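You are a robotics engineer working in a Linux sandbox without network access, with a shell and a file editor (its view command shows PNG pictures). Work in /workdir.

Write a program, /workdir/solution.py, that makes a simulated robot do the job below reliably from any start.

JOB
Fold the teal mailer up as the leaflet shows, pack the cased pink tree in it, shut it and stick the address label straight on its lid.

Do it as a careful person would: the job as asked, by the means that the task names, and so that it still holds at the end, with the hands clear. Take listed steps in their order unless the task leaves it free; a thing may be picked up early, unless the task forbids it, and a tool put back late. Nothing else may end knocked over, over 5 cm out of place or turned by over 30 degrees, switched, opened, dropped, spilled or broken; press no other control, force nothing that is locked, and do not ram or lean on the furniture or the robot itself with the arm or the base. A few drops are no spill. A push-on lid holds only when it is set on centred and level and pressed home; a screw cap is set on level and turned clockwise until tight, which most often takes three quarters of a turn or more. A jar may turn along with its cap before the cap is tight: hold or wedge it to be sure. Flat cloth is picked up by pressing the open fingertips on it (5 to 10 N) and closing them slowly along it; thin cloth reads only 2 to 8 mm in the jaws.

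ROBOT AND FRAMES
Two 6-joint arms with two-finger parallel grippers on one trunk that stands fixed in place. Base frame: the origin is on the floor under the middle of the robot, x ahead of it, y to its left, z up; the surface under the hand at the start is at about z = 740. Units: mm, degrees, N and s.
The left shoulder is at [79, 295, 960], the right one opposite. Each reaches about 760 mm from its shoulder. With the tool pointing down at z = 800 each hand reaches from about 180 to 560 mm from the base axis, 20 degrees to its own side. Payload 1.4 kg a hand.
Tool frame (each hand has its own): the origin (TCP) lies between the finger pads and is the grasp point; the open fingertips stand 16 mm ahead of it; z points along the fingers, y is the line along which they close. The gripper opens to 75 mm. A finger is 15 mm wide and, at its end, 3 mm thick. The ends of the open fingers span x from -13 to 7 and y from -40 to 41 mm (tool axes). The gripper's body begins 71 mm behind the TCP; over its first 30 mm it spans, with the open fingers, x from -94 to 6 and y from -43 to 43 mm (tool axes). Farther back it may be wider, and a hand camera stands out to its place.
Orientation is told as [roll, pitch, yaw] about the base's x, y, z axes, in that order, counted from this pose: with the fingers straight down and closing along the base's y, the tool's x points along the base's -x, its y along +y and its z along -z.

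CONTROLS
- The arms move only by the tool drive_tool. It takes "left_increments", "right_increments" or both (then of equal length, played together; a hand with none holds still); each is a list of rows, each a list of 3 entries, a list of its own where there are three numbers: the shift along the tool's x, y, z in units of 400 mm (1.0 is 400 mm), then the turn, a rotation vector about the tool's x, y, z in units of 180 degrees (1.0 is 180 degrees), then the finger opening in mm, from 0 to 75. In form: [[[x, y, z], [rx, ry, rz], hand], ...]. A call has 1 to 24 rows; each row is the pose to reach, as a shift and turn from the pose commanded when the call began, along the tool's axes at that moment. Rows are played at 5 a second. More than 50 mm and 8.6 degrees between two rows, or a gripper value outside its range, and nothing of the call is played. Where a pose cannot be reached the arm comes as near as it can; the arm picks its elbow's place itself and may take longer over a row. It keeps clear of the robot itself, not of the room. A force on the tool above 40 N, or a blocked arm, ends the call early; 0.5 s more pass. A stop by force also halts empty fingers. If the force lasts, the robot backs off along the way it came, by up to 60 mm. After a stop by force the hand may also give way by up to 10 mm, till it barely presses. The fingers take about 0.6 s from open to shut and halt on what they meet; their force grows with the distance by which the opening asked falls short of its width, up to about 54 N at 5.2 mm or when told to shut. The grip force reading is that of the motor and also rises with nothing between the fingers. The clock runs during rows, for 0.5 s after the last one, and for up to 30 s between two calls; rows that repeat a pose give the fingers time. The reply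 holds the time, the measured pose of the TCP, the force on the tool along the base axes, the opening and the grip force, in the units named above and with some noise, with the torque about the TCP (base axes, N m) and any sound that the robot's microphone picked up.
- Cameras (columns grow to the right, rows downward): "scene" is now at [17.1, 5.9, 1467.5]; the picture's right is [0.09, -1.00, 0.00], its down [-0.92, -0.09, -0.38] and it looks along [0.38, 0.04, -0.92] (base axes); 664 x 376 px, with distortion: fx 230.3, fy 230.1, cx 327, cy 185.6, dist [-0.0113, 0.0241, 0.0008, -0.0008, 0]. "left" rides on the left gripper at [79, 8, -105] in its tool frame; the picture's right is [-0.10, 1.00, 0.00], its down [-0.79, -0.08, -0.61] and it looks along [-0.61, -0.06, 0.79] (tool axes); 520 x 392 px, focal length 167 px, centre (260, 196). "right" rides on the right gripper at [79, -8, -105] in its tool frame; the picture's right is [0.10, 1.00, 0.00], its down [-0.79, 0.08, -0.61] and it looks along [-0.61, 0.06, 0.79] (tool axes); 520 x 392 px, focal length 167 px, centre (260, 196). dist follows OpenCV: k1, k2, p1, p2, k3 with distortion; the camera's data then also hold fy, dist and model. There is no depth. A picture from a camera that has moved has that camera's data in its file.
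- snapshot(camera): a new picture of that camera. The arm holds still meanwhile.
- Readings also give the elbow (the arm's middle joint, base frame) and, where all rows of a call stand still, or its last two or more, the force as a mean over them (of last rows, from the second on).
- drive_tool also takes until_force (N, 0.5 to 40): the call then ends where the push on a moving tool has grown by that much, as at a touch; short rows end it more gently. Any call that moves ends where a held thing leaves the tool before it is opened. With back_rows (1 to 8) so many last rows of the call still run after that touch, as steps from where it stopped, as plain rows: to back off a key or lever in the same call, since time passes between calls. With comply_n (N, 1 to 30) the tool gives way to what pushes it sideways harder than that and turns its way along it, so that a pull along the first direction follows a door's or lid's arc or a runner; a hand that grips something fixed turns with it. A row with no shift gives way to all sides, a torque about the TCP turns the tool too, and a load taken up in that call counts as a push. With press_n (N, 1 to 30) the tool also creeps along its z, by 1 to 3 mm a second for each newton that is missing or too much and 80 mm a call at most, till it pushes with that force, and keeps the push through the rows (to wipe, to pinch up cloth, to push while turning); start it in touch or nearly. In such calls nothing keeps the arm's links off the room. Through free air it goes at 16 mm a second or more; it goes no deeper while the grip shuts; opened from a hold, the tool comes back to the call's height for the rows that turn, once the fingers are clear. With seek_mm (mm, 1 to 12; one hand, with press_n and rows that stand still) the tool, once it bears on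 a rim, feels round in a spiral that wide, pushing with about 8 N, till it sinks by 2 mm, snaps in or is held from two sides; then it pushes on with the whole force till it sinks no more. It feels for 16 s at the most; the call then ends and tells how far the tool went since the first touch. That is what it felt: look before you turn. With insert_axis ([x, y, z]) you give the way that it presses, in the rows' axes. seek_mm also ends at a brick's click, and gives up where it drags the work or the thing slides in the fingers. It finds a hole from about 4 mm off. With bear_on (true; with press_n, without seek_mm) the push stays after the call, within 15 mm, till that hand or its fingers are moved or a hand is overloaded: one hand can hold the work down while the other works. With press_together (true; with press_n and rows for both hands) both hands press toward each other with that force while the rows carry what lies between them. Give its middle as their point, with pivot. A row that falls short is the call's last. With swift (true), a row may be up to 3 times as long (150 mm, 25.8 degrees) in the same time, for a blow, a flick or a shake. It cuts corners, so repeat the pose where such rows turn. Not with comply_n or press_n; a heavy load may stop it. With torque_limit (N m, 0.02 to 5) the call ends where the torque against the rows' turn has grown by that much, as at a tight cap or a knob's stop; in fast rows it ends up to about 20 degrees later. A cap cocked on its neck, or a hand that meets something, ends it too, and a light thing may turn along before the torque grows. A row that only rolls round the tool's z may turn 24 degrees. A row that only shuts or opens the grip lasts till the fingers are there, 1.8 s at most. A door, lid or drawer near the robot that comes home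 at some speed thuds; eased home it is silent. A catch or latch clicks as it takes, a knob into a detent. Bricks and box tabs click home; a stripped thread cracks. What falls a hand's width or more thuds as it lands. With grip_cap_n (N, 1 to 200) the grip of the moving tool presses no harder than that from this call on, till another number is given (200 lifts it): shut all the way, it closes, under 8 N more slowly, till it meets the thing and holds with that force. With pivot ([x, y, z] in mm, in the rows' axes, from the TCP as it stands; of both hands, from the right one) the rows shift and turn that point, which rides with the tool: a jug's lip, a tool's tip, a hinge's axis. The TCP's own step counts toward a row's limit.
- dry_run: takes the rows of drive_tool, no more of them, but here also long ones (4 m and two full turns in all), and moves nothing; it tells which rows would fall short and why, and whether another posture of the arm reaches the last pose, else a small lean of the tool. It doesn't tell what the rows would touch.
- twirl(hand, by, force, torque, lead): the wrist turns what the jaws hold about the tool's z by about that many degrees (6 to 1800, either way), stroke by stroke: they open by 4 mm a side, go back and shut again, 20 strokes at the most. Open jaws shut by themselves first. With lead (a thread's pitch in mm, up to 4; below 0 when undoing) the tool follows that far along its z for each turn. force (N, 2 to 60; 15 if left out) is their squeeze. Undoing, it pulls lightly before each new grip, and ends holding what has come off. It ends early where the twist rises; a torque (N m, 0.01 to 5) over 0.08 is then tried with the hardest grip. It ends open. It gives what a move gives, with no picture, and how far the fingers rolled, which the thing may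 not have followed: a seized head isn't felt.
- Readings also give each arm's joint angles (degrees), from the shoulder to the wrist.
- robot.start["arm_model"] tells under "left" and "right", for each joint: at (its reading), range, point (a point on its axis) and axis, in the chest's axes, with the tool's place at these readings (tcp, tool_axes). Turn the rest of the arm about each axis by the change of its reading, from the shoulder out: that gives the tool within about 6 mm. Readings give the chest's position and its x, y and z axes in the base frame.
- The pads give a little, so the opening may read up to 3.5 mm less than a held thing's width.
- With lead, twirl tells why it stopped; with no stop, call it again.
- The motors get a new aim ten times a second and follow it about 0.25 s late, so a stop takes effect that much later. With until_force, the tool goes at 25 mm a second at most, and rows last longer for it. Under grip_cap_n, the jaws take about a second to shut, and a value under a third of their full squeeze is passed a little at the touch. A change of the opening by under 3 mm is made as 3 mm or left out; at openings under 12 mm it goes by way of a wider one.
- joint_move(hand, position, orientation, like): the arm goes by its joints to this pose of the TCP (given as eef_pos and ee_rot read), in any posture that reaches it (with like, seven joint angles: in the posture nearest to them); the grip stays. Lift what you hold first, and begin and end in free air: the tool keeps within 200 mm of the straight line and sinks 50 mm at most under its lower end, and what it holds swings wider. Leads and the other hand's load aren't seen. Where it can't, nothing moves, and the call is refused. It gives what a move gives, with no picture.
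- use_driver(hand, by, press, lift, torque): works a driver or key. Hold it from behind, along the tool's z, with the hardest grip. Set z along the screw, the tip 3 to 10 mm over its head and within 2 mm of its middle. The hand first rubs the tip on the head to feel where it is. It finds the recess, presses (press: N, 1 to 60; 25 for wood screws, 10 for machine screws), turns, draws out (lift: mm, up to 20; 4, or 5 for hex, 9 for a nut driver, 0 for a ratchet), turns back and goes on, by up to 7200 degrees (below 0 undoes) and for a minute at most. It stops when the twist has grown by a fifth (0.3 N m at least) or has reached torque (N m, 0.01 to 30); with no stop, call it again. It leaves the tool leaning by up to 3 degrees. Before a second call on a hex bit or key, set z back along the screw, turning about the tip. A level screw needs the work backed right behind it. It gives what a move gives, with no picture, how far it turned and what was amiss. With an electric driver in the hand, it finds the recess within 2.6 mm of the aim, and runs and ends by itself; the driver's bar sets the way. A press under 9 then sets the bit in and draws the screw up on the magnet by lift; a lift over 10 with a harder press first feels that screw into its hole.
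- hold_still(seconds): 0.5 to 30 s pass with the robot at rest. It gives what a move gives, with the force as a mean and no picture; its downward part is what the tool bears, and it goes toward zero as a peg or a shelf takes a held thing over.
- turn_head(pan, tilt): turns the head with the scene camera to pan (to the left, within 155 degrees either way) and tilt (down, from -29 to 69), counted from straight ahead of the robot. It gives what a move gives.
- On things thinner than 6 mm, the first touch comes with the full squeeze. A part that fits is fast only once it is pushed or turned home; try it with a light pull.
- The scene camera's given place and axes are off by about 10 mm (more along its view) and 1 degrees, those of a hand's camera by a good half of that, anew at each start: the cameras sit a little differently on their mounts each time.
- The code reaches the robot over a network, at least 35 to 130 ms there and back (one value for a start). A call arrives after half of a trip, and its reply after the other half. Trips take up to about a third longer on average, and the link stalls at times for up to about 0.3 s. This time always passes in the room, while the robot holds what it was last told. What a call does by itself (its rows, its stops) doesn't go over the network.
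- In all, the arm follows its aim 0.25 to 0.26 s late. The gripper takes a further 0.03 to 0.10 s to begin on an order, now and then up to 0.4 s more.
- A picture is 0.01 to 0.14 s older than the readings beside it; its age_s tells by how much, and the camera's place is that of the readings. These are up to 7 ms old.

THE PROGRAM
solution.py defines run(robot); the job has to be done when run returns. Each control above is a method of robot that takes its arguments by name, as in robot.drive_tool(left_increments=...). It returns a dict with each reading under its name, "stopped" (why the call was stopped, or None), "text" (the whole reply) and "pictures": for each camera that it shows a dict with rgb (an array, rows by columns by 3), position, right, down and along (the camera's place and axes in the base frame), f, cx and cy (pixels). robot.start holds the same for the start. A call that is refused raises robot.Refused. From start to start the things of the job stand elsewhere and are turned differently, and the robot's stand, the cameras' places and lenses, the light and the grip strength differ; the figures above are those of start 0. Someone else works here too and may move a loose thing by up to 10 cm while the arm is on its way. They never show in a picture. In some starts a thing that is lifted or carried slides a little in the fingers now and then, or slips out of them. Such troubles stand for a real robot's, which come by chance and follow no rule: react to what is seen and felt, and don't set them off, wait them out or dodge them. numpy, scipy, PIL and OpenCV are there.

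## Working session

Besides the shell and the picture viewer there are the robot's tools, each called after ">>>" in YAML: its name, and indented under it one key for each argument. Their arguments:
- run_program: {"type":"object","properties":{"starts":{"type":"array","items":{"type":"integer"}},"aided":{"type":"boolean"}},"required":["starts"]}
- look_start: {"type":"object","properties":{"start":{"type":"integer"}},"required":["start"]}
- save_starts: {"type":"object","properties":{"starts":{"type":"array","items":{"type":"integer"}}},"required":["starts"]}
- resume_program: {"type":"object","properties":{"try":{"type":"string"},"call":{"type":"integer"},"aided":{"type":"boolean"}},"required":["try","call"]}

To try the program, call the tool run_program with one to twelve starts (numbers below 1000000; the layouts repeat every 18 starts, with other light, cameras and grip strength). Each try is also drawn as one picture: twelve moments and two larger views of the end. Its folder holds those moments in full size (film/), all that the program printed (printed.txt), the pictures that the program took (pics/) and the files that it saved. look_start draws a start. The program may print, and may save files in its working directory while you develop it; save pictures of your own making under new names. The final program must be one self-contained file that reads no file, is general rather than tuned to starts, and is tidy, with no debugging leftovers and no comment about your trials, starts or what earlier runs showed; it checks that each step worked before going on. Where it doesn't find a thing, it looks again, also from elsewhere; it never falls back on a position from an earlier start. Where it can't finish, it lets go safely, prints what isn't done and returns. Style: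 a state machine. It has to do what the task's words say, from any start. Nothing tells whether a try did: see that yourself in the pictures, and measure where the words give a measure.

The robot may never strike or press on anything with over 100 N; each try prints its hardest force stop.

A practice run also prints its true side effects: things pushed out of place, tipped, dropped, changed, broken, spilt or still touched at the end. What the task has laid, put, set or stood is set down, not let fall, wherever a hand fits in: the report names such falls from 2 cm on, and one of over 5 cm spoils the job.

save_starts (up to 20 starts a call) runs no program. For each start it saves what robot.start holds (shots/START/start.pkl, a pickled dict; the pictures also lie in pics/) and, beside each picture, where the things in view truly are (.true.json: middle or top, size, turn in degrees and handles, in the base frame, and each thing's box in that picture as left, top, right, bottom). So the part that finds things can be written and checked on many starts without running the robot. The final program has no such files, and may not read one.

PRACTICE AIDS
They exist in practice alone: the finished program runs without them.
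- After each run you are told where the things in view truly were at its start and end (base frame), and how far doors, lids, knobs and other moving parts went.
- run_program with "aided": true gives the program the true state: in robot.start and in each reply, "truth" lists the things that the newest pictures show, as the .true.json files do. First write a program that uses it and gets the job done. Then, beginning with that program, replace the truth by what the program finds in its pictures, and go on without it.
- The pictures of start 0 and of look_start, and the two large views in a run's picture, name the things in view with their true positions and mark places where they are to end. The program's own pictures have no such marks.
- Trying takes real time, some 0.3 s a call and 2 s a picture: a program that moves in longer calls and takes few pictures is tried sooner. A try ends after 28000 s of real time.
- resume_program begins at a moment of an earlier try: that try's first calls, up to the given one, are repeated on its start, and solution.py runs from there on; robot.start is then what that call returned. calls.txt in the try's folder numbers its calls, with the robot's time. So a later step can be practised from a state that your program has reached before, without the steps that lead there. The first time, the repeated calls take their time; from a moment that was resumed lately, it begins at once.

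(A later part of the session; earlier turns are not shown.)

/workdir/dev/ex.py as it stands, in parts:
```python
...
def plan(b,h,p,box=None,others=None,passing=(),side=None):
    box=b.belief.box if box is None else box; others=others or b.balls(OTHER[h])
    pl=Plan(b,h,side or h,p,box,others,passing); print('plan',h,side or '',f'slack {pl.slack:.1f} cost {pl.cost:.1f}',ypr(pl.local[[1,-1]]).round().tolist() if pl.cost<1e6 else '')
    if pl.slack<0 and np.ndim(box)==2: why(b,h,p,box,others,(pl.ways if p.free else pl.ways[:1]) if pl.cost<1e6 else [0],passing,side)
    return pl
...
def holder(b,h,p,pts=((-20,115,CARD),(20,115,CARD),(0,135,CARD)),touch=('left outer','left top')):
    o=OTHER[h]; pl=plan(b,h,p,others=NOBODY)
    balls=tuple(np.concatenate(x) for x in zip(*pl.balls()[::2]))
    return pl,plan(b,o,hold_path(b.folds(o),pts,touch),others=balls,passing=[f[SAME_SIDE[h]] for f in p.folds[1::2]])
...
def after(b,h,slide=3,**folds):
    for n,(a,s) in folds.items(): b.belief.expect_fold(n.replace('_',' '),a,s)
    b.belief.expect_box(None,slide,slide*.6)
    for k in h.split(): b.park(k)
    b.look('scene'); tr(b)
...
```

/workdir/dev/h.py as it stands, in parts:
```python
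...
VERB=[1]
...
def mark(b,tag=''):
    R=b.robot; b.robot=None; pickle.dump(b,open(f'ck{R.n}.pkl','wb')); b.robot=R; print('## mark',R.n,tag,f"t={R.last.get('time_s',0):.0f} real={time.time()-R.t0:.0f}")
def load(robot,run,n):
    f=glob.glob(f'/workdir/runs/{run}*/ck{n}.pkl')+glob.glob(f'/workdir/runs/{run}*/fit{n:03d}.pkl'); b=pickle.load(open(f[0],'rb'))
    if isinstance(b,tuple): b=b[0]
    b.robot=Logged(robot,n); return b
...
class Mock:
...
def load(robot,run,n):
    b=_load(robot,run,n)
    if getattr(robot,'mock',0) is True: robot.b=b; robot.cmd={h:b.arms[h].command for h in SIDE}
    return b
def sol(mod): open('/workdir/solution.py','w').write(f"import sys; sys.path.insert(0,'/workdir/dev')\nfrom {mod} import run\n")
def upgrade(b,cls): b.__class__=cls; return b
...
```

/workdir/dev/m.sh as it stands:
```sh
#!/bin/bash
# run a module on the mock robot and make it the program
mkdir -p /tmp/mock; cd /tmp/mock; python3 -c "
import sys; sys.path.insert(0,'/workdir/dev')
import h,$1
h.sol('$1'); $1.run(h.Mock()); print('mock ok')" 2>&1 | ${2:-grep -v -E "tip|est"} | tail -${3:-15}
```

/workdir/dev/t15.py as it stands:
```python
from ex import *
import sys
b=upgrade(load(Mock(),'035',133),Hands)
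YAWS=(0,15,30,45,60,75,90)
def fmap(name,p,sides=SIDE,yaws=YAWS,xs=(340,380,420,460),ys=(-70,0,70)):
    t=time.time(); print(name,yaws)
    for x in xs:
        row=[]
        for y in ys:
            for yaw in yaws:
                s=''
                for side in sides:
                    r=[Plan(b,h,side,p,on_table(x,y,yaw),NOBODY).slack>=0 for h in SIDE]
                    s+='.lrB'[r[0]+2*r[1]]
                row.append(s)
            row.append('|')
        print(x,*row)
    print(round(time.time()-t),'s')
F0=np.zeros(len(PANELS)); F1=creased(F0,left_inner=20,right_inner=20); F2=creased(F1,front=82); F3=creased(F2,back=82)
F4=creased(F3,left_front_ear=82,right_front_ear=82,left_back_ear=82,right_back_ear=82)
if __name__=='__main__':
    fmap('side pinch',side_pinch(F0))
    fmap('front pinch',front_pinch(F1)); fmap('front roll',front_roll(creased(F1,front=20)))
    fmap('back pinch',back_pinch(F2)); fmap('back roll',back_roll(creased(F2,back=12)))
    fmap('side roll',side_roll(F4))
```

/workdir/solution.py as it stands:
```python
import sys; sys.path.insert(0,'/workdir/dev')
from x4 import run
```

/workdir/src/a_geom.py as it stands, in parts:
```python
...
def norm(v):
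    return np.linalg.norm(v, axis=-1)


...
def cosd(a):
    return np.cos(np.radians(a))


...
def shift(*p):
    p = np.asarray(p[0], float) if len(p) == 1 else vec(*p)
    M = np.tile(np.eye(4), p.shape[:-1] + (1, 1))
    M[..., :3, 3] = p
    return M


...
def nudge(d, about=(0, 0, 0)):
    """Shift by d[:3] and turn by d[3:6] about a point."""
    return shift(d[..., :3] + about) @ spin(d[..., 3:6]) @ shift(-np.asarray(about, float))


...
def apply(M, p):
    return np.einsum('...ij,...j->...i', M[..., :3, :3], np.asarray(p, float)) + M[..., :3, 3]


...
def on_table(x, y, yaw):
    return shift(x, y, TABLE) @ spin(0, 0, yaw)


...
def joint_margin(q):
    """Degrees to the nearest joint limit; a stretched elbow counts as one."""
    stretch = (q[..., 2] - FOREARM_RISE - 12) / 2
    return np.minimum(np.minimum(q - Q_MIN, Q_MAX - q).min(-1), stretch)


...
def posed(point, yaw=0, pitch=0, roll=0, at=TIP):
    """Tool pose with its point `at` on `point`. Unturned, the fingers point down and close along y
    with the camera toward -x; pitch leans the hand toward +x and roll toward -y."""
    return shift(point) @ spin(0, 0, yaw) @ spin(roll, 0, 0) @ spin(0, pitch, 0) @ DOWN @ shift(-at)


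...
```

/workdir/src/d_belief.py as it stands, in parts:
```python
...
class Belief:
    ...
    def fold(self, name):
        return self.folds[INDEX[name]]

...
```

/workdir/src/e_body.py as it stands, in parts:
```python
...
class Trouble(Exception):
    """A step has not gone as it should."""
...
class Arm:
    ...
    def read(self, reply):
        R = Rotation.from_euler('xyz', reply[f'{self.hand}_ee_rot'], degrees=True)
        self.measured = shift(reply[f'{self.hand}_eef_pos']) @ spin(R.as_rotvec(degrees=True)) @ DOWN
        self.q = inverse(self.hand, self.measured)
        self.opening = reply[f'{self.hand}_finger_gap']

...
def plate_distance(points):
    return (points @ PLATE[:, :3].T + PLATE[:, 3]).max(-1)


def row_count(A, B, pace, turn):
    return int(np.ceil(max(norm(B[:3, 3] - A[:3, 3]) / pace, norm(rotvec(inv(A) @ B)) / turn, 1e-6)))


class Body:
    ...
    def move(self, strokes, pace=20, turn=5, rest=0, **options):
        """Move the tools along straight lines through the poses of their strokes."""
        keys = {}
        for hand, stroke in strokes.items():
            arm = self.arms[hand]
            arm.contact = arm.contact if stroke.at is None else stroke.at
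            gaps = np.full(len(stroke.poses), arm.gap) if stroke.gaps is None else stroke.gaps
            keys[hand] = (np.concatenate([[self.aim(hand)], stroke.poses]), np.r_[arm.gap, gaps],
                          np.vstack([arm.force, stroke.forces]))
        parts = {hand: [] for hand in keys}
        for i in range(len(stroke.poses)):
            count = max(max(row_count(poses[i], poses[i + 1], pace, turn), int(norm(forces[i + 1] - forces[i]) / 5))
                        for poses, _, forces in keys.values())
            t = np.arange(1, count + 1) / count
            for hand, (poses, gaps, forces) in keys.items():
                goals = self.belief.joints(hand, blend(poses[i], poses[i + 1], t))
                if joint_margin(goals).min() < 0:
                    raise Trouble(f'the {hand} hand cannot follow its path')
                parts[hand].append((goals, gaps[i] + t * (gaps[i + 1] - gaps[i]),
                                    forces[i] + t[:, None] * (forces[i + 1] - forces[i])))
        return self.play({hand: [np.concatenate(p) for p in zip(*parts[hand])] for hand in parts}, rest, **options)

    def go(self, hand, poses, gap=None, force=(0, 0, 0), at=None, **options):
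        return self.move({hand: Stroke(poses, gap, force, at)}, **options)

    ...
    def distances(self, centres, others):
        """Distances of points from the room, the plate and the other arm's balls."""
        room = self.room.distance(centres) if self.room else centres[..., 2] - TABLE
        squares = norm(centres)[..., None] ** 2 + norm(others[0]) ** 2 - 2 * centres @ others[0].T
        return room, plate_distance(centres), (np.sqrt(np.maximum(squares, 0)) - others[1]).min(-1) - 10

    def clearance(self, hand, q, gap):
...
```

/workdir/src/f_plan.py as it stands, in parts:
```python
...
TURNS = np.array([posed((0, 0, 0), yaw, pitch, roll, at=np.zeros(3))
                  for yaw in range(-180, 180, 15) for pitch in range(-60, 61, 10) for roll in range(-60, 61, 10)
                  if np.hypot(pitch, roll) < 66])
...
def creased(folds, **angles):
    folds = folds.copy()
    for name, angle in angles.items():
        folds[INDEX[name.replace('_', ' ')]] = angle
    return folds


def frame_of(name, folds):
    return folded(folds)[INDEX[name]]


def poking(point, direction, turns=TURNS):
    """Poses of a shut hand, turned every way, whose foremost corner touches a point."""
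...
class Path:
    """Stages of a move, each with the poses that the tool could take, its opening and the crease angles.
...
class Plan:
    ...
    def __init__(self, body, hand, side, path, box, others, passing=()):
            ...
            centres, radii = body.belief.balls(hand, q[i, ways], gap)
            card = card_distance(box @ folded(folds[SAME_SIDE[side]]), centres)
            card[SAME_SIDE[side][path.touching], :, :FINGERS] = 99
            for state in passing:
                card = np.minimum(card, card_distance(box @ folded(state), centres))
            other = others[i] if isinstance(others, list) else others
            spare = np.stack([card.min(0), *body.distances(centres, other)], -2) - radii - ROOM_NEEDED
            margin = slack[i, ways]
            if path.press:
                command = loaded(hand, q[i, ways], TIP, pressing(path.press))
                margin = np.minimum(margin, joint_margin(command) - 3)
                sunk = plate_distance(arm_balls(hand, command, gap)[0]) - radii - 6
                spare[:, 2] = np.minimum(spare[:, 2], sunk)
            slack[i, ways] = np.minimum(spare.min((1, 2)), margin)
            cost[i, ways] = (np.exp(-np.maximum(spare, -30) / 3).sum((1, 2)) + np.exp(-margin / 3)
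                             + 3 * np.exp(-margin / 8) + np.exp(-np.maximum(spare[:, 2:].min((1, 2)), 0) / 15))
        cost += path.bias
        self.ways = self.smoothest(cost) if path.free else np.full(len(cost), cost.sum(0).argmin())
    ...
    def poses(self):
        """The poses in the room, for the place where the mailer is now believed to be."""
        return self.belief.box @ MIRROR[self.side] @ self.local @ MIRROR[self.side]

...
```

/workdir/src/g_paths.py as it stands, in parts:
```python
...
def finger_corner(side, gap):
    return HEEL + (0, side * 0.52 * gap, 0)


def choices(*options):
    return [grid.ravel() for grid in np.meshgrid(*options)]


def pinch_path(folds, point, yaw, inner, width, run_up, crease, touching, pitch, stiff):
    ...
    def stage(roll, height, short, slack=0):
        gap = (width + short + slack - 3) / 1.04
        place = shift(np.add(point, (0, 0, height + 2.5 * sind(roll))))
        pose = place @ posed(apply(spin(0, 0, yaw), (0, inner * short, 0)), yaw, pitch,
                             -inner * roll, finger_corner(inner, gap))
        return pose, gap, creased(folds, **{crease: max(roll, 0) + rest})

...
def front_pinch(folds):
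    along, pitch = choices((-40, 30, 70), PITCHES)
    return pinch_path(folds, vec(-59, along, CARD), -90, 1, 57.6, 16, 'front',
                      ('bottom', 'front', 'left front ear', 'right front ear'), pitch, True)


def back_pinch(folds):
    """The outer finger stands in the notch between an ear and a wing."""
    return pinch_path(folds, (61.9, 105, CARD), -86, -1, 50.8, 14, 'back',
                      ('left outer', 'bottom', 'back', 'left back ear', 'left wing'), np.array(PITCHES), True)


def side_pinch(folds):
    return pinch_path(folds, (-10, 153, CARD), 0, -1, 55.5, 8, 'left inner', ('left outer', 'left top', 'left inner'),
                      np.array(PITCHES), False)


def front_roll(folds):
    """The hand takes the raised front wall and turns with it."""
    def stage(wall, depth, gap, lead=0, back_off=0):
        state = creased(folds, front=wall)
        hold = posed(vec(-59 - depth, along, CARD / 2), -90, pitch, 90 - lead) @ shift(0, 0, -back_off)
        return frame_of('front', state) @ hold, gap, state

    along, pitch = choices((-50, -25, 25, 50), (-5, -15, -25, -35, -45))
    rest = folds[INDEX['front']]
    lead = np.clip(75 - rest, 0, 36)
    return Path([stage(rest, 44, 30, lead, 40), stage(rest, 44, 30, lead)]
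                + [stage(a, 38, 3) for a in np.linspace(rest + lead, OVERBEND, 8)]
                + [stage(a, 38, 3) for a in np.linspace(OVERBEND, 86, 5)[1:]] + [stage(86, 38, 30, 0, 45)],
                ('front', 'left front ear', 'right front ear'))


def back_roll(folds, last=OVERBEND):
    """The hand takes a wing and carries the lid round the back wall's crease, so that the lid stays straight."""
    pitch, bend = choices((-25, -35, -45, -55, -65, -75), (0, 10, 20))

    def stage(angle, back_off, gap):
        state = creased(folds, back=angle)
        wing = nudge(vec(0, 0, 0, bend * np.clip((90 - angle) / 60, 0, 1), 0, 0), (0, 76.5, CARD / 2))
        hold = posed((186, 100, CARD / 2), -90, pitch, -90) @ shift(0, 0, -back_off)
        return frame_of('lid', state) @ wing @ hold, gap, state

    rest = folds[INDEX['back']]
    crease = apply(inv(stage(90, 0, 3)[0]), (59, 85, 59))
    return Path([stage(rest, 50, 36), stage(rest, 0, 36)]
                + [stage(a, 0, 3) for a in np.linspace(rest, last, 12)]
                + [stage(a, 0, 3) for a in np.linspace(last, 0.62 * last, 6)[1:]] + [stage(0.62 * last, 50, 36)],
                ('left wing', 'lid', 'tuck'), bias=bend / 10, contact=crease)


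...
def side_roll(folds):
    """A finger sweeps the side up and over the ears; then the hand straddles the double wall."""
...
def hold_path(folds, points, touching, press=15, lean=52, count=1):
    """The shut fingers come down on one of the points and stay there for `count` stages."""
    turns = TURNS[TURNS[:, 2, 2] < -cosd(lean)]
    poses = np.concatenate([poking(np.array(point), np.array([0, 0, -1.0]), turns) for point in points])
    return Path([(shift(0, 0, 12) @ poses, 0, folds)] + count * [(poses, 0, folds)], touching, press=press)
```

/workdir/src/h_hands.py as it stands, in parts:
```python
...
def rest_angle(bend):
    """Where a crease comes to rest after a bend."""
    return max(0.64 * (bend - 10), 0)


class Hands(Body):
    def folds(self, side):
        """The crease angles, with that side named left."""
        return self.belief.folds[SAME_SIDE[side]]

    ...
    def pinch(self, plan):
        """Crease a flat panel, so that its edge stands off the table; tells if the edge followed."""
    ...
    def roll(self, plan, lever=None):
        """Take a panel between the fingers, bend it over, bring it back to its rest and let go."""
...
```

View /workdir/w/a.png

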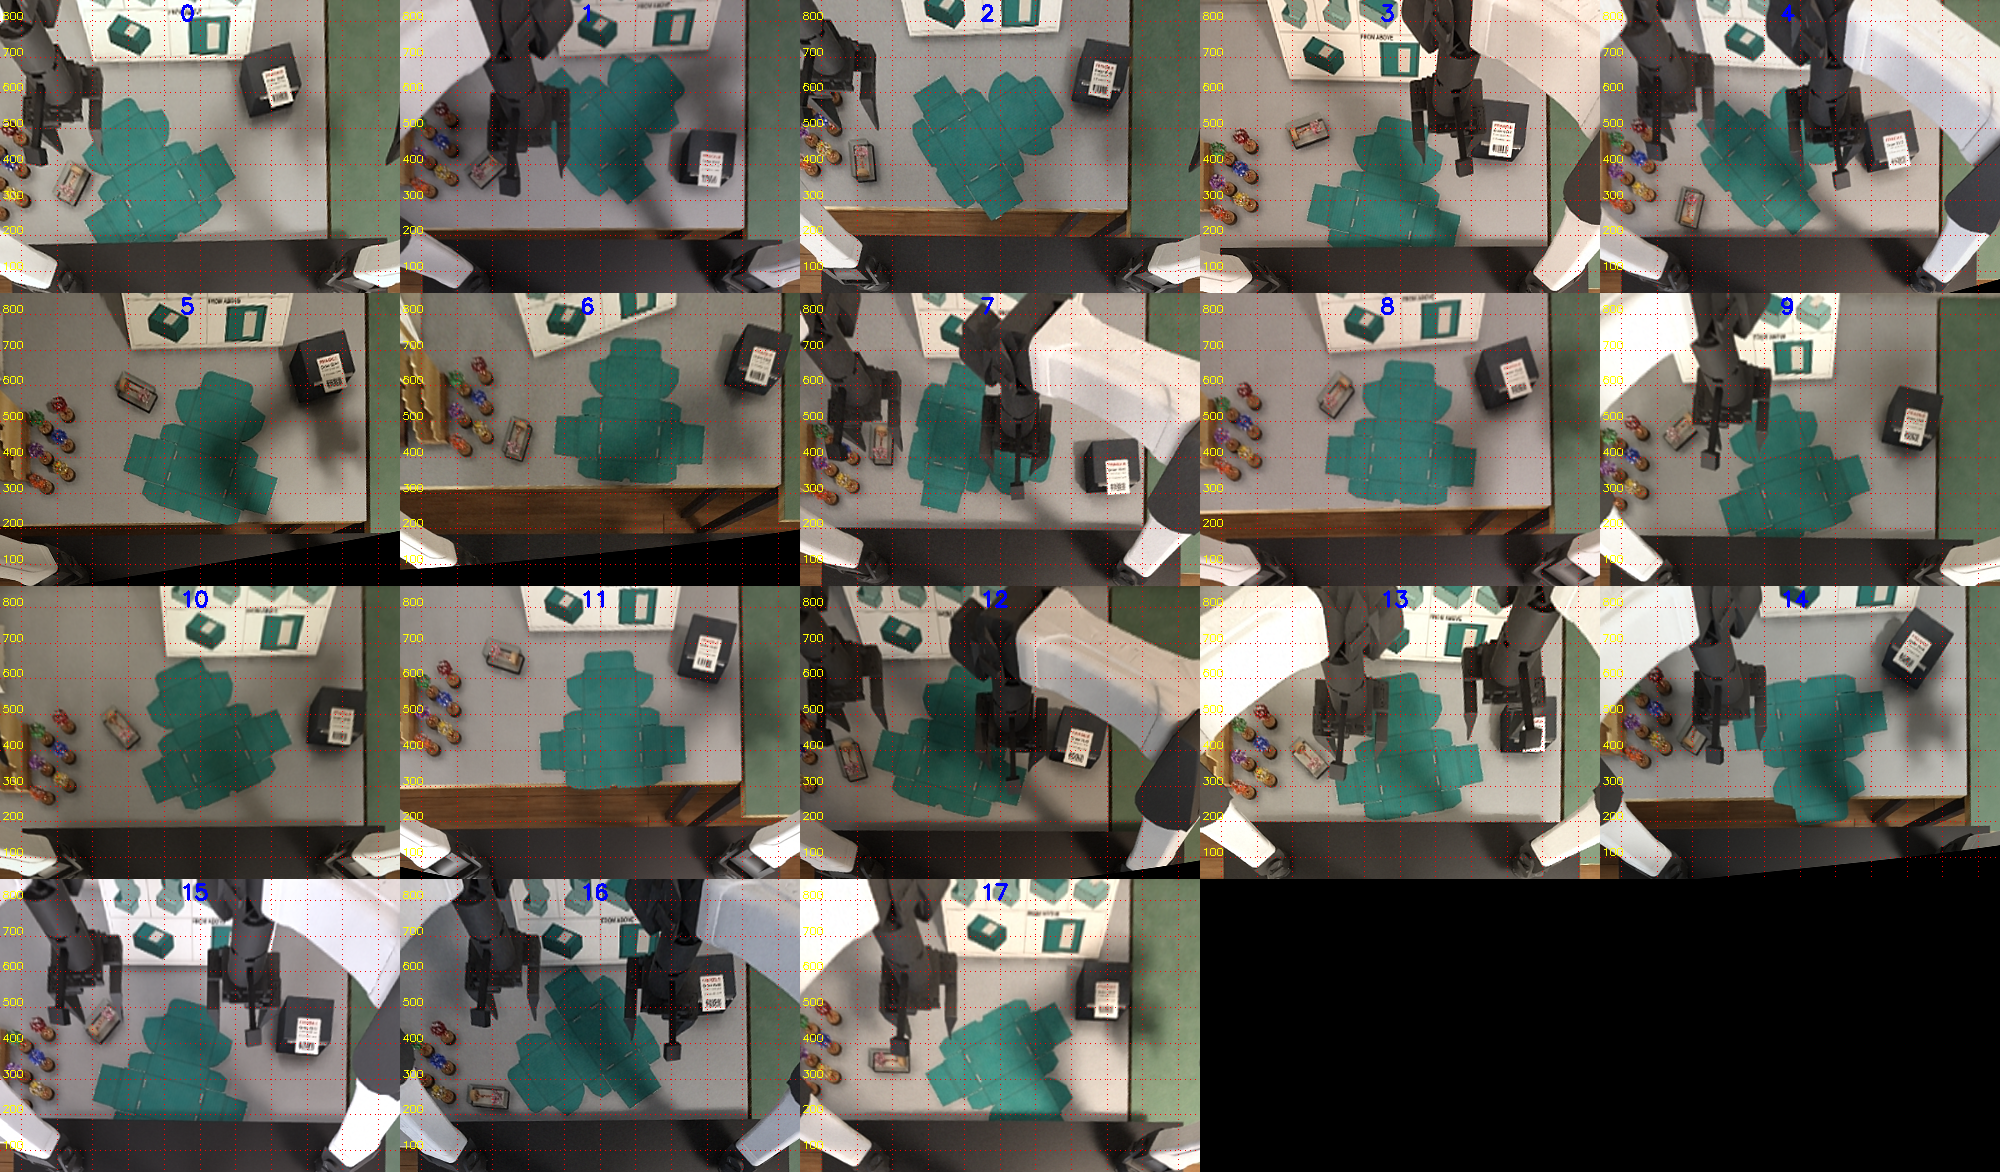

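```bash
cd /workdir/dev; cat > t19.py <<'E'
from t15 import *
def broll(folds,last):
    pitch,bend=choices((-5,-15,-25,-35,-45,-55,-65,-75,-85,-95),(0,12,25,40))
    def stage(angle,back_off,gap):
        state=creased(folds,back=angle)
        wing=nudge(vec(0,0,0,bend*np.clip((90-angle)/60,0,1),0,0),(0,76.5,CARD/2))
        hold=posed((186,100,CARD/2),-90,pitch,-90)@shift(0,0,-back_off)
        return frame_of('lid',state)@wing@hold,gap,state
    rest=folds[INDEX['back']]
    return Path([stage(rest,50,36)]+[stage(a,0,3) for a in np.linspace(rest,last,7)]+[stage(.62*last,50,36)],('left wing','lid','tuck'),bias=bend/10)
def bpoke(folds,Y):
    def stage(angle,away):
        state=creased(folds,back=angle); M=frame_of('back',state)
        return poking(apply(M,(108,Y,-away)),M[:3,2]),0,state
    rest=folds[INDEX['back']]
    return Path([stage(rest,10)]+[stage(a,0) for a in np.linspace(rest,138,6)],free=True)
def clamp(folds,s=5):
    along,pitch=choices((-60,-30,0,30,60),(-5,-15,-25,-35,-45))
    def stage(roll,gap,wall): return posed(vec(-59+s,along,CARD+1),-90,pitch,-roll,finger_corner(1,gap)),gap,creased(folds,front=wall)
    return Path([stage(-12,64,24),stage(-12,5,76),stage(20,3,110),stage(48,3,138)],('bottom','front','left front ear','right front ear'),press=6)
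K=dict(xs=(300,330,360,390,420),yaws=(-15,0,15,30,45,60,75),sides=['left'])
if __name__=='__main__':
    fmap('clamp',clamp(F1),**K)
    for last in (70,100): fmap(f'back roll 1st {last}',broll(creased(F1,back=18),last),**K)
    fmap('back roll 2nd',broll(creased(F1,back=55),138),**K)
    fmap('back roll all',broll(creased(F1,back=18),138),**K)
    K['ys']=(0,); fmap('back poke',bpoke(creased(F1,back=58),70),**K)
E
time python3 t19.py
```

```text
clamp (-15, 0, 15, 30, 45, 60, 75)
300 . . . . . . . | . . . . . . . | . . . . . . . |
330 . . . . . . . | . . . . . . . | . . . . . . . |
360 . . . . . . . | . . . . . . . | . . . . . . . |
390 . . . . . . . | . . . . . . . | . . . . . . . |
420 . . . . . . . | . . . . . . . | . . . . . . . |
2 s
back roll 1st 70 (-15, 0, 15, 30, 45, 60, 75)
300 . l l l l l l | l l l l l l l | l l l l l l l |
330 . l l l l l l | . l l l l . l | . l l l l l l |
360 . l l l l l . | . l l l l l . | . . l l l l . |
390 . l l l l l . | . l l l . l . | . l l l l l . |
420 . . l l l l l | . . l l l l l | . . l l l l l |
5 s
back roll 1st 100 (-15, 0, 15, 30, 45, 60, 75)
300 . l l l l l l | . l l l l l l | . . l l l l l |
330 . l l l l l l | . l l l l . l | . . l l l l l |
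360 . l l l l l . | . l l l l l . | . . l l l l . |
390 . l l l l l . | . l l l . l . | . . l l l l . |
420 . . l l l l l | . . l l l l l | . . l l l l l |
5 s
back roll 2nd (-15, 0, 15, 30, 45, 60, 75)
300 l . . . . . . | l . . . . . . | . . . . . . . |
330 l l . . . . . | l . . . . . . | . . . . . . . |
360 l l l . . . . | . . l . . . . | . l . . . . . |
390 l l l l . . . | . . l l . . . | . l . l . . . |
420 . l l l l . . | . l l l l . . | . l . . l . . |
4 s
back roll all (-15, 0, 15, 30, 45, 60, 75)
300 . . . . . . . | . . . . . . . | . . . . . . . |
330 . . . . . . . | . . . . . . . | . . . . . . . |
360 . . . . . . . | . . . . . . . | . . . . . . . |
390 . . . l . . . | . . . l . . . | . . . . . . . |
420 . . . l l . . | . . . l l . . | . . . . l . . |
3 s
back poke (-15, 0, 15, 30, 45, 60, 75)
300 . . . . l l l |
330 . . . l l l l |
360 . . . l l l l |
390 . . . . l l l |
420 . . . . l l l |
114 s
real	2m13.880s
user	2m18.959s
sys	0m2.146s
```

```bash
cd /workdir/dev; cat > t20.py <<'E'
from t19 import *
p=clamp(F1); why(b,'left',p,on_table(360,-30,30),NOBODY,range(0,25,2))
E
time python3 t20.py
```

```text
  way 0 0:fing-room-7 2:J3=17 3:J3=-21
  way 2 0:fing-room-7
  way 4 0:cam-plate-9
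  way 6 0:fing-room-7
  way 8 0:fing-room-7
  way 10 0:fing-room-7 1:cam-front-4 2:cam-front-1
  way 12 0:fing-room-7
  way 14 0:cam-plate-20
  way 16 0:fing-room-7 1:cam-Lfear-22 2:cam-Lfear-20 3:cam-Lfear-19
  way 18 0:cam-plate-7
  way 20 0:cam-Lfear-20 1:cam-Lfear-28 2:cam-Lfear-30 3:cam-Lfear-31
  way 22 0:cam-Lfear-15 1:cam-Lfear-20 2:cam-Lfear-20 3:cam-Lfear-20
  way 24 0:cam-plate-17 1:cam-Linner-14 2:cam-Linner-15 3:cam-Linner-23
real	0m1.218s
user	0m1.196s
sys	0m0.135s
```

```bash
cd /workdir/dev; cat > t20.py <<'E'
from t19 import *
def cut(p,n):
    p.poses,p.gaps,p.folds=p.poses[:-n],p.gaps[:-n],p.folds[:-n]; return p
def froll(folds,over=138):
    def stage(wall, depth, gap, lead=0, back_off=0):
        state = creased(folds, front=wall)
        hold = posed(vec(-59 - depth, along, CARD / 2), -90, pitch, 90 - lead) @ shift(0, 0, -back_off)
        return frame_of('front', state) @ hold, gap, state
    along, pitch = choices((-70,-50, -25, 25, 50,70), (15,5,-5, -15, -25, -35, -45,-55))
    rest = folds[INDEX['front']]; lead = np.clip(75 - rest, 0, 36)
    return Path([stage(rest, 44, 30, lead, 25)]+[stage(a, 38, 3) for a in np.linspace(rest + lead, over, 4)] + [stage(86, 38, 30, 0, 45)],('front', 'left front ear', 'right front ear'))
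K=dict(xs=(300,320,340,360,390),yaws=(-20,-10,0,10,20,30,45),sides=['left'],ys=(-80,-40,0,40,80))
if __name__=='__main__':
    fmap('front pinch 47',front_pinch(F1),**K); fmap('front pinch 30',cut(front_pinch(F1),2),**K); 
    fmap('front pinch 2nd',front_pinch(creased(F1,front=15)),**K)
    for r in (24,39,54): fmap(f'front roll {r}',froll(creased(F1,front=r)),**K)
    fmap('back roll 2nd',broll(creased(F1,back=55),138),**K)
    fmap('side pinch',side_pinch(F0),**K); fmap('side roll',side_roll(F4),**K)
E
time python3 t20.py | sed 's/\([.lrB]\) \([.lrB]\) \([.lrB]\) \([.lrB]\) \([.lrB]\) \([.lrB]\) \([.lrB]\)/\1\2\3\4\5\6\7/g'
```

```text
front pinch 47 (-20, -10, 0, 10, 20, 30, 45)
300 ....... | .....ll | .....ll | .....ll | .....ll |
320 ....Bl. | ....lll | l...lll | ....lll | l..llll |
340 ...Bll. | .lllll. | ...lll. | ..lllll | ..lllll |
360 .l.llll | .llllll | ....lll | .l.llll | ...llll |
390 ..ll.ll | ..l.lll | ..lllll | .l..lll | .l.llll |
15 s
front pinch 30 (-20, -10, 0, 10, 20, 30, 45)
300 ....... | .....ll | .....ll | .....ll | .....ll |
320 ....BBr | ...lBBB | ...lBBB | ...llBB | l..llBl |
340 lllBBBr | llllBBr | llllBBB | lllllBl | lllllll |
360 .llBBBB | llllBBB | llllBBB | llllBBl | lllllll |
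390 .l.BBBB | .llBBBB | llllBBl | lllllll | lllllll |
21 s
front pinch 2nd (-20, -10, 0, 10, 20, 30, 45)
300 ....... | ......l | .....ll | .....ll | .....ll |
320 ....B.. | ....lll | l...lll | l...lll | l..llll |
340 .l.Blll | .llllll | .l.llll | .llllll | .llllll |
360 .llllll | .llllll | .llllll | .llllll | .llllll |
390 ..lllll | ..lllll | ..lllll | .llllll | .llllll |
15 s
front roll 24 (-20, -10, 0, 10, 20, 30, 45)
300 ....... | ....... | ....... | ......l | ......l |
320 ....... | ....... | ....... | ......l | ......l |
340 ....... | ....... | ....... | ......l | ......l |
360 ....l.l | ....l.l | ....l.l | ....l.l | ....l.l |
390 ..lllll | ..lllll | ..lllll | ..lllll | ...llll |
4 s
front roll 39 (-20, -10, 0, 10, 20, 30, 45)
300 ....... | ......l | .....ll | .....ll | .....ll |
320 .l.r.ll | .l...ll | .l..lll | .l..lll | .l..lll |
340 .lBllll | .llllll | .llllll | .llllll | .llllll |
360 .llllll | .llllll | ..lllll | ..lllll | ..lllll |
390 ..lllll | ..lllll | ..lllll | ..lllll | ..lllll |
6 s
front roll 54 (-20, -10, 0, 10, 20, 30, 45)
300 ...r.ll | l....ll | l....ll | l...lll | ....lll |
320 .l.rlll | .l..lll | .l.llll | .l.llll | .l.llll |
340 .lBllll | .llllll | .llllll | .llllll | .llllll |
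360 .llllll | .llllll | ..lllll | ..lllll | ..lllll |
390 ..lllll | ..lllll | ..lllll | ..lllll | ..lllll |
6 s
back roll 2nd (-20, -10, 0, 10, 20, 30, 45)
300 ll..... | l...... | ....... | ....... | ....... |
320 lll.... | l...... | .l..... | ....... | ....... |
340 llll... | .l.l... | .l.l... | ....... | ....... |
360 .llll.. | .ll.l.. | .l..... | ....l.. | ..l.... |
390 .lllll. | .lllll. | ....ll. | ....ll. | ..l.... |
6 s
side pinch (-20, -10, 0, 10, 20, 30, 45)
300 Bl..... | lll.... | lll.... | lll.... | lll.... |
320 BBr.... | lll.... | lll.... | lll.... | lll.... |
340 lBBr... | lll.... | llll... | llll... | llll... |
360 BBBrr.. | lBll... | lllll.. | lllll.. | lllll.. |
390 lBBrrr. | llBBrr. | llll... | llllll. | llllll. |
11 s
side roll (-20, -10, 0, 10, 20, 30, 45)
300 l...... | l...... | ....... | ....... | ....... |
320 ll..... | ll..... | ll..... | l...... | l...... |
340 lll.... | lll.... | lll.... | lll.... | lll.... |
360 lll.... | lll.... | lll.... | lll.... | lll.... |
390 llll... | llll... | llll... | llll... | llll... |
5 s
real	1m29.040s
user	1m28.927s
sys	0m0.067s
```

```bash
cd /workdir; python3 - <<'E'
s=open('src/g_paths.py').read()
s=s.replace("along, pitch = choices((-50, -25, 25, 50), (-5, -15, -25, -35, -45))","along, pitch = choices((-50, -25, 25, 50, 70), (5, -5, -15, -25, -35, -45))")
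s=s.replace("[stage(rest, 44, 30, lead, 40), stage(rest, 44, 30, lead)]","[stage(rest, 44, 30, lead, 30), stage(rest, 44, 30, lead)]")
s=s.replace("gap = (width + short + slack - 3) / 1.04","gap = (width * cosd(rest) + short + slack - 3) / 1.04")
s=s.replace("pitch, bend = choices((-25, -35, -45, -55, -65, -75), (0, 10, 20))","pitch, bend = choices(np.arange(-15, -80, -5), (0, 12, 25))")
open('src/g_paths.py','w').write(s)
E
cat > dev/x4.py <<'E'
from ex import *
def run(robot):
    b=upgrade(load(robot,'035',133),Hands); VERB[0]=0; B=b.belief; h='left'
    mock=getattr(robot,'mock',0) is True
    for k in range(4):
        held=b.pinch(plan(b,h,front_pinch(b.folds(h)))) or mock; print('held',held)
        after(b,h,4,front=(rest_angle(47+B.fold('front')),8) if held else (B.fold('front')+3,4))
        if B.fold('front')>30: break
    mark(b,'front lifted')
    b.roll(plan(b,h,front_roll(b.folds(h)))); after(b,h,6,front=(82,6)); mark(b,'front up')
    for k in range(4):
        held=b.pinch(plan(b,h,back_pinch(b.folds(h)))) or mock; print('held',held)
        after(b,h,4,back=(15,8) if held else (B.fold('back')+3,4))
        if B.fold('back')>10: break
    mark(b,'back lifted')
    pl,ho=holder(b,h,back_roll(b.folds(h)))
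E
dev/m.sh x4 cat 40
```

```text
(no output)
```

```bash
cd /workdir; cat dev/m.sh; mkdir -p /tmp/mock; cd /tmp/mock; python3 -c "
import sys; sys.path.insert(0,'/workdir/dev')
import h,x4
h.sol('x4'); x4.run(h.Mock()); print('mock ok')" 2>&1 | tail -30
```

```text
#!/bin/bash
# run a module on the mock robot and make it the program
mkdir -p /tmp/mock; cd /tmp/mock; python3 -c "
import sys; sys.path.insert(0,'/workdir/dev')
import h,$1
h.sol('$1'); $1.run(h.Mock()); print('mock ok')" 2>&1 | ${2:-grep -v -E "tip|est"} | tail -${3:-15}
```

```bash
cd /tmp/mock; python3 -u -X faulthandler -c "
import sys; sys.path.insert(0,'/workdir/dev')
import h,x4
h.sol('x4'); x4.run(h.Mock()); print('mock ok')" > out.txt 2>&1; echo rc $?; tail -30 out.txt; free -m
```

```text
rc 137
plan left  slack -0.5 cost 1.7 [[-90.0, -5.0, 3.0], [-90.0, -5.0, -47.0]]
  way 5 18:J4=84
held True
150  | front ?/24 Linner ?/22 Rinner ?/16 |  est [406.5 -72.   23.6]
plan left  slack 2.3 cost 0.6 [[-90.0, -17.0, 3.0], [-90.0, -17.0, -47.0]]
held True
170  | front ?/39 Linner ?/22 Rinner ?/16 |  est [406.5 -72.   23.6]
## mark 170 front lifted t=50 real=1
plan left  slack 11.2 cost 0.1 [[-90.0, -35.0, 15.0], [-90.0, -35.0, 4.0]]
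188  | front ?/82 Linner ?/22 Rinner ?/16 |  est [406.5 -72.   23.6]
## mark 188 front up t=89 real=2
plan left  slack 2.1 cost 1.0 [[-86.0, -1.0, -2.0], [-86.0, -1.0, 47.0]]
held True
205  | front ?/82 back ?/15 Linner ?/22 Rinner ?/16 |  est [406.5 -72.   23.6]
## mark 205 back lifted t=112 real=3
plan left  slack -0.7 cost 3.1 [[-29.0, -2.0, -61.0], [-88.0, -60.0, -4.0]]
  way 35 0:J3=32
               total        used        free      shared  buff/cache   available
Mem:            3984         219        3872          13          33        3765
Swap:              0           0           0bash:  6294 Killed                     python3 -u -X faulthandler -c "
import sys; sys.path.insert(0,'/workdir/dev')
import h,x4
h.sol('x4'); x4.run(h.Mock()); print('mock ok')" > out.txt 2>&1
```

```bash
cd /workdir; python3 - <<'E'
s=open('src/e_body.py').read()
s=s.replace('''        squares = norm(centres)[..., None] ** 2 + norm(others[0]) ** 2 - 2 * centres @ others[0].T
        return room, plate_distance(centres), (np.sqrt(np.maximum(squares, 0)) - others[1]).min(-1) - 10
''','''        return room, plate_distance(centres), ball_distance(centres, *others) - 10
''')
s=s.replace('''def row_count(''','''def ball_distance(points, centres, radii):
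    flat = points.reshape(-1, 3)
    parts = np.array_split(flat, 1 + len(flat) * len(radii) // 10 ** 6)
    return np.concatenate([(cdist(part, centres) - radii).min(1) for part in parts]).reshape(points.shape[:-1])


def row_count(''')
s="from scipy.spatial.distance import cdist\n"+s
open('src/e_body.py','w').write(s)
s=open('src/f_plan.py').read()
s=s.replace('''            if path.press:
                command''','''            if path.press:
                command''')
open('src/f_plan.py','w').write(s)
s=open('src/g_paths.py').read()
s=s.replace("    turns = TURNS[TURNS[:, 2, 2] < -cosd(lean)]\n","    turns = TURNS[TURNS[:, 2, 2] < -cosd(lean)][::3]\n")
open('src/g_paths.py','w').write(s)
E
time dev/m.sh x4 cat 40
```

```text
plan left  slack -0.5 cost 1.7 [[-90.0, -5.0, 3.0], [-90.0, -5.0, -47.0]]
  way 5 18:J4=84
held True
150  | front ?/24 Linner ?/22 Rinner ?/16 |  est [406.5 -72.   23.6]
plan left  slack 2.3 cost 0.6 [[-90.0, -17.0, 3.0], [-90.0, -17.0, -47.0]]
held True
170  | front ?/39 Linner ?/22 Rinner ?/16 |  est [406.5 -72.   23.6]
## mark 170 front lifted t=50 real=2
plan left  slack 11.2 cost 0.1 [[-90.0, -35.0, 15.0], [-90.0, -35.0, 4.0]]
188  | front ?/82 Linner ?/22 Rinner ?/16 |  est [406.5 -72.   23.6]
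## mark 188 front up t=89 real=2
plan left  slack 2.1 cost 1.0 [[-86.0, -1.0, -2.0], [-86.0, -1.0, 47.0]]
held True
205  | front ?/82 back ?/15 Linner ?/22 Rinner ?/16 |  est [406.5 -72.   23.6]
## mark 205 back lifted t=112 real=3
plan left  slack -0.7 cost 3.1 [[-29.0, -2.0, -61.0], [-88.0, -60.0, -4.0]]
  way 35 0:J3=32
plan right  slack 4.0 cost 0.8 [[-15.0, -30.0, -30.0], [-15.0, -30.0, -30.0]]
mock ok
real	0m6.447s
user	0m5.736s
sys	0m0.367s
```

>>> resume_program:
  try: "035_start8"
  call: 133
  aided: true

```text
start 8: the program crashed; ended at 236 s after 15 calls; force stops 0; side effects: post box front is still touched; picture: runs/045_start8/film.png
truly, at the start (base frame, mm): teal mailer middle [401.0, 14.0, 741.0], turned -96.0 degrees; cased pink tree middle [578.0, 191.0, 760.0], turned 142.0 degrees; teal mailer inside top [405.0, 14.0, 743.0], turned -96.0 degrees; address label middle [566.0, -280.0, 815.0], turned -73.0 degrees; orange carnelian tree middle [371.0, 485.0, 772.0], turned -90.0 degrees; yellow citrine tree middle [406.0, 425.0, 772.0], turned -90.0 degrees; purple amethyst tree middle [451.0, 485.0, 772.0], turned -90.0 degrees; blue sodalite tree middle [486.0, 425.0, 772.0], turned -90.0 degrees; stepped side middle [483.0, 551.0, 850.0], turned -90.0 degrees; stepped side middle [483.0, 599.0, 850.0], turned -90.0 degrees; slotted block middle [484.0, 575.0, 750.0], turned -90.0 degrees; green aventurine tree middle [536.0, 485.0, 772.0], turned -90.0 degrees; new roller middle [531.0, -750.0, 766.0], turned -90.0 degrees; roller cradle middle [531.0, -745.0, 752.0], turned -90.0 degrees; red garnet tree middle [571.0, 425.0, 772.0], turned -90.0 degrees; teal mailer left inner wall middle [421.0, 195.0,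 741.0], turned to 0.0 degrees (shut 90.0, open 0.0)
truly, at the end (base frame, mm): teal mailer middle [407.0, -65.0, 741.0], turned -66.0 degrees; teal mailer inside top [410.0, -64.0, 743.0], turned -66.0 degrees; address label middle [566.0, -280.0, 815.0], turned -73.0 degrees; teal mailer left front ear middle [291.0, 5.0, 762.0], turned to 0.0 degrees (shut 90.0, open 0.0); teal mailer front wall middle [335.0, -97.0, 763.0], turned to 48.5 degrees (shut 90.0, open 0.0); teal mailer left outer wall middle [359.0, 42.0, 742.0], turned to 0.0 degrees (shut 90.0, open 0.0); teal mailer left wall top middle [346.0, 71.0, 742.0], turned to 0.1 degrees (shut 90.0, open 0.0); teal mailer left inner wall middle [334.0, 99.0, 752.0], turned to 21.6 degrees (shut 90.0, open 0.0); teal mailer left back ear middle [441.0, 71.0, 742.0], turned to 0.1 degrees (shut 90.0, open 0.0); teal mailer back wall middle [487.0, -30.0, 742.0], turned to 0.0 degrees (shut 90.0, open 0.0); teal mailer right front ear middle [381.0, -198.0, 762.0], turned to 0.0 degrees (shut 90.0, open 0.0); teal mailer right outer wall middle [454.0, -173.0, 742.0], turned to -0.0 degrees (shut 90.0, open 0.0); teal mailer right wall top middle [468.0, -202.0, 742.0], turned to 0.0 degrees (shut 90.0, open 0.0); teal mailer right back ear middle [531.0, -132.0, 742.0], turned to 0.0 degrees (shut 90.0, open 0.0); teal mailer left lid wing middle [527.0, 96.0, 742.0], turned to 0.0 degrees (shut 90.0, open 0.0); teal mailer lid middle [566.0, 5.0, 742.0], turned to -0.0 degrees (shut 90.0, open 0.0)
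truly, parts that move: teal mailer left inner wall turns from 90 (shut) to 0 (open) degrees: 0 at the start, 0 to 21.6 on the way, 21.6 at the end; teal mailer right front ear turns from 90 (shut) to 0 (open) degrees: 0 at the start, 0 to 0 on the way, 0 at the end; teal mailer right inner wall turns from 90 (shut) to 0 (open) degrees: 16.9 at the start, 16.9 to 16.9 on the way, 16.9 at the end; teal mailer right wall top turns from 90 (shut) to 0 (open) degrees: 0 at the start, 0 to 0 on the way, 0 at the end; teal mailer left front ear turns from 90 (shut) to 0 (open) degrees: 0 at the start, 0 to 0 on the way, 0 at the end; teal mailer front wall turns from 90 (shut) to 0 (open) degrees: 0 at the start, 0 to 48.5 on the way, 48.5 at the end; teal mailer left outer wall turns from 90 (shut) to 0 (open) degrees: -0 at the start, -0 to -0 on the way, 0 at the end; teal mailer left wall top turns from 90 (shut) to 0 (open) degrees: 0.1 at the start, 0.1 to 0.1 on the way, 0.1 at the end
plan left  slack -0.5 cost 1.7 [[-90.0, -5.0, 3.0], [-90.0, -5.0, -47.0]]
  way 5 18:J4=84
Traceback (most recent call last):
  File "/workdir/dev/x4.py", line 6, in run
    held=b.pinch(plan(b,h,front_pinch(b.folds(h)))) or mock; print('held',held)
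         ~~~~~~~^^^^^^^^^^^^^^^^^^^^^^^^^^^^^^^^^^^
  File "/workdir/src/h_hands.py", line 112, in pinch
    self.go(hand, [here, shift(0, 0, 12) @ here, shift(0, 0, 30) @ here], gap=[arm.gap, 75, 75], pace=6,
    ~~~~~~~^^^^^^^^^^^^^^^^^^^^^^^^^^^^^^^^^^^^^^^^^^^^^^^^^^^^^^^^^^^^^^^^^^^^^^^^^^^^^^^^^^^^^^^^^^^^^
  File "/workdir/src/e_body.py", line 165, in go
    return self.move({hand: Stroke(poses, gap, force, at)}, **options)
           ~~~~~~~~~^^^^^^^^^^^^^^^^^^^^^^^^^^^^^^^^^^^^^^^^^^^^^^^^^^
  File "/workdir/src/e_body.py", line 159, in move
    raise Trouble(f'the {hand} hand cannot follow its path')
e_body.Trouble: the left hand cannot follow its path
```

```bash
cd /workdir; python3 - <<'E'
s=open('src/e_body.py').read()
s=s.replace("if joint_margin(goals).min() < 0:\n                    raise Trouble(f'the {hand} hand cannot follow","if joint_margin(goals).min() < -6:\n                    raise Trouble(f'the {hand} hand cannot follow")
open('src/e_body.py','w').write(s)
s=open('src/h_hands.py').read()
s=s.replace('''        self.go(hand, [here, shift(0, 0, 12) @ here, shift(0, 0, 30) @ here], gap=[arm.gap, 75, 75], pace=6,
                grip_cap_n=200)
''','''        self.go(hand, [here, shift(0, 0, 10) @ here], gap=[arm.gap, 75], pace=4, grip_cap_n=200)
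        self.go(hand, plan.poses[0])
''')
open('src/h_hands.py','w').write(s)
E
dev/m.sh x4 cat 2
```

```text
plan right  slack 4.0 cost 0.8 [[-15.0, -30.0, -30.0], [-15.0, -30.0, -30.0]]
mock ok
```

>>> resume_program:
  try: "035_start8"
  call: 133
  aided: true

```text
start 8: the program crashed; ended at 271 s after 36 calls; force stops 0; side effects: none; picture: runs/046_start8/film.png
truly, at the start (base frame, mm): teal mailer middle [401.0, 14.0, 741.0], turned -96.0 degrees; cased pink tree middle [578.0, 191.0, 760.0], turned 142.0 degrees; teal mailer inside top [405.0, 14.0, 743.0], turned -96.0 degrees; address label middle [566.0, -280.0, 815.0], turned -73.0 degrees; orange carnelian tree middle [371.0, 485.0, 772.0], turned -90.0 degrees; yellow citrine tree middle [406.0, 425.0, 772.0], turned -90.0 degrees; purple amethyst tree middle [451.0, 485.0, 772.0], turned -90.0 degrees; blue sodalite tree middle [486.0, 425.0, 772.0], turned -90.0 degrees; stepped side middle [483.0, 551.0, 850.0], turned -90.0 degrees; stepped side middle [483.0, 599.0, 850.0], turned -90.0 degrees; slotted block middle [484.0, 575.0, 750.0], turned -90.0 degrees; green aventurine tree middle [536.0, 485.0, 772.0], turned -90.0 degrees; new roller middle [531.0, -750.0, 766.0], turned -90.0 degrees; roller cradle middle [531.0, -745.0, 752.0], turned -90.0 degrees; red garnet tree middle [571.0, 425.0, 772.0], turned -90.0 degrees; teal mailer left inner wall middle [421.0, 195.0, 741.0], turned to 0.0 degrees (shut 90.0, open 0.0)
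truly, at the end (base frame, mm): teal mailer middle [408.0, -65.0, 741.0], turned -66.0 degrees; teal mailer inside top [412.0, -64.0, 743.0], turned -66.0 degrees; address label middle [566.0, -280.0, 815.0], turned -73.0 degrees; teal mailer left front ear middle [287.0, 3.0, 755.0], turned to 0.0 degrees (shut 90.0, open 0.0); teal mailer front wall middle [331.0, -99.0, 755.0], turned to 28.4 degrees (shut 90.0, open 0.0); teal mailer left outer wall middle [361.0, 42.0, 742.0], turned to 0.0 degrees (shut 90.0, open 0.0); teal mailer left wall top middle [347.0, 72.0, 742.0], turned to 0.1 degrees (shut 90.0, open 0.0); teal mailer left inner wall middle [335.0, 99.0, 752.0], turned to 21.6 degrees (shut 90.0, open 0.0); teal mailer left back ear middle [442.0, 71.0, 742.0], turned to 0.1 degrees (shut 90.0, open 0.0); teal mailer back wall middle [489.0, -30.0, 742.0], turned to 0.0 degrees (shut 90.0, open 0.0); teal mailer right front ear middle [377.0, -201.0, 755.0], turned to 0.0 degrees (shut 90.0, open 0.0); teal mailer right outer wall middle [456.0, -173.0, 742.0], turned to 0.0 degrees (shut 90.0, open 0.0); teal mailer right wall top middle [469.0, -202.0, 742.0], turned to 0.0 degrees (shut 90.0, open 0.0); teal mailer right back ear middle [532.0, -132.0, 742.0], turned to 0.0 degrees (shut 90.0, open 0.0); teal mailer left lid wing middle [529.0, 96.0, 742.0], turned to 0.0 degrees (shut 90.0, open 0.0); teal mailer lid middle [568.0, 5.0, 742.0], turned to -0.0 degrees (shut 90.0, open 0.0)
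truly, parts that move: teal mailer left inner wall turns from 90 (shut) to 0 (open) degrees: 0 at the start, 0 to 21.6 on the way, 21.6 at the end; teal mailer right front ear turns from 90 (shut) to 0 (open) degrees: 0 at the start, 0 to 0 on the way, 0 at the end; teal mailer right inner wall turns from 90 (shut) to 0 (open) degrees: 16.9 at the start, 16.9 to 17 on the way, 17 at the end; teal mailer right wall top turns from 90 (shut) to 0 (open) degrees: 0 at the start, 0 to 0 on the way, 0 at the end; teal mailer left front ear turns from 90 (shut) to 0 (open) degrees: 0 at the start, 0 to 0 on the way, 0 at the end; teal mailer front wall turns from 90 (shut) to 0 (open) degrees: 0 at the start, 0 to 56.9 on the way, 28.4 at the end; teal mailer left outer wall turns from 90 (shut) to 0 (open) degrees: -0 at the start, -0 to -0 on the way, 0 at the end; teal mailer left wall top turns from 90 (shut) to 0 (open) degrees: 0.1 at the start, 0.1 to 0.1 on the way, 0.1 at the end
plan left  slack -0.5 cost 1.7 [[-90.0, -5.0, 3.0], [-90.0, -5.0, -47.0]]
  way 5 18:J4=84
held False
154  | front ?/5 Linner ?/22 Rinner 17/16 | box [409.0, -65.0, 742.0] 24 tilt 0 est [407.2 -71.6  23.4]
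plan left  slack 2.1 cost 0.6 [[-90.0, -17.0, 3.0], [-90.0, -17.0, -47.0]]
  STOP 169 stopped in row 2 (left hand): the held thing left the tool; the commanded pose is now the measured one
Traceback (most recent call last):
  File "/workdir/dev/x4.py", line 6, in run
    held=b.pinch(plan(b,h,front_pinch(b.folds(h)))) or mock; print('held',held)
         ~~~~~~~^^^^^^^^^^^^^^^^^^^^^^^^^^^^^^^^^^^
  File "/workdir/src/h_hands.py", line 112, in pinch
    self.go(hand, [here, shift(0, 0, 10) @ here], gap=[arm.gap, 75], pace=4, grip_cap_n=200)
    ~~~~~~~^^^^^^^^^^^^^^^^^^^^^^^^^^^^^^^^^^^^^^^^^^^^^^^^^^^^^^^^^^^^^^^^^^^^^^^^^^^^^^^^^
  File "/workdir/src/e_body.py", line 165, in go
    return self.move({hand: Stroke(poses, gap, force, at)}, **options)
           ~~~~~~~~~^^^^^^^^^^^^^^^^^^^^^^^^^^^^^^^^^^^^^^^^^^^^^^^^^^
  File "/workdir/src/e_body.py", line 162, in move
    return self.play({hand: [np.concatenate(p) for p in zip(*parts[hand])] for hand in parts}, rest, **options)
           ~~~~~~~~~^^^^^^^^^^^^^^^^^^^^^^^^^^^^^^^^^^^^^^^^^^^^^^^^^^^^^^^^^^^^^^^^^^^^^^^^^^^^^^^^^^^^^^^^^^^
  File "/workdir/dev/ex.py", line 59, in play
    r=_play(s,tracks,*a,**k)
  File "/workdir/src/e_body.py", line 137, in play
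    raise Trouble(f'a move ended early: {reply["stopped"] or "out of reach"}')
e_body.Trouble: a move ended early: stopped in row 2 (left hand): the held thing left the tool; the commanded pose is now the measured one
```

```bash
cd /workdir; ls runs/046*/ runs/046*/pics | head -40; python3 - <<'E'
import cv2,glob,numpy as np
fs=sorted(glob.glob('runs/046*/fit*.jpg')); print(fs)
a=cv2.imread([f for f in fs if 'scene' in f][0])[100:500,450:950]; a=cv2.resize(a,None,fx=1.96,fy=1.96)
c=cv2.imread(fs[-1]); h=min(len(a),len(c)); cv2.imwrite('w/a.png',np.hstack([a[:h],c[:h]]))
E
```

```text
runs/046_start8/:
calls.txt
film
film.png
fit136.pkl
fit136_left.jpg
fit154.pkl
fit154_scene.jpg
fit157.pkl
fit157_left.jpg
pics
printed.txt
solution.py

runs/046_start8/pics:
167_scene.json
167_scene.png
170_left.json
170_left.png
190_scene.json
190_scene.png
193_left.json
193_left.png
['runs/046_start8/fit136_left.jpg', 'runs/046_start8/fit154_scene.jpg', 'runs/046_start8/fit157_left.jpg']
```

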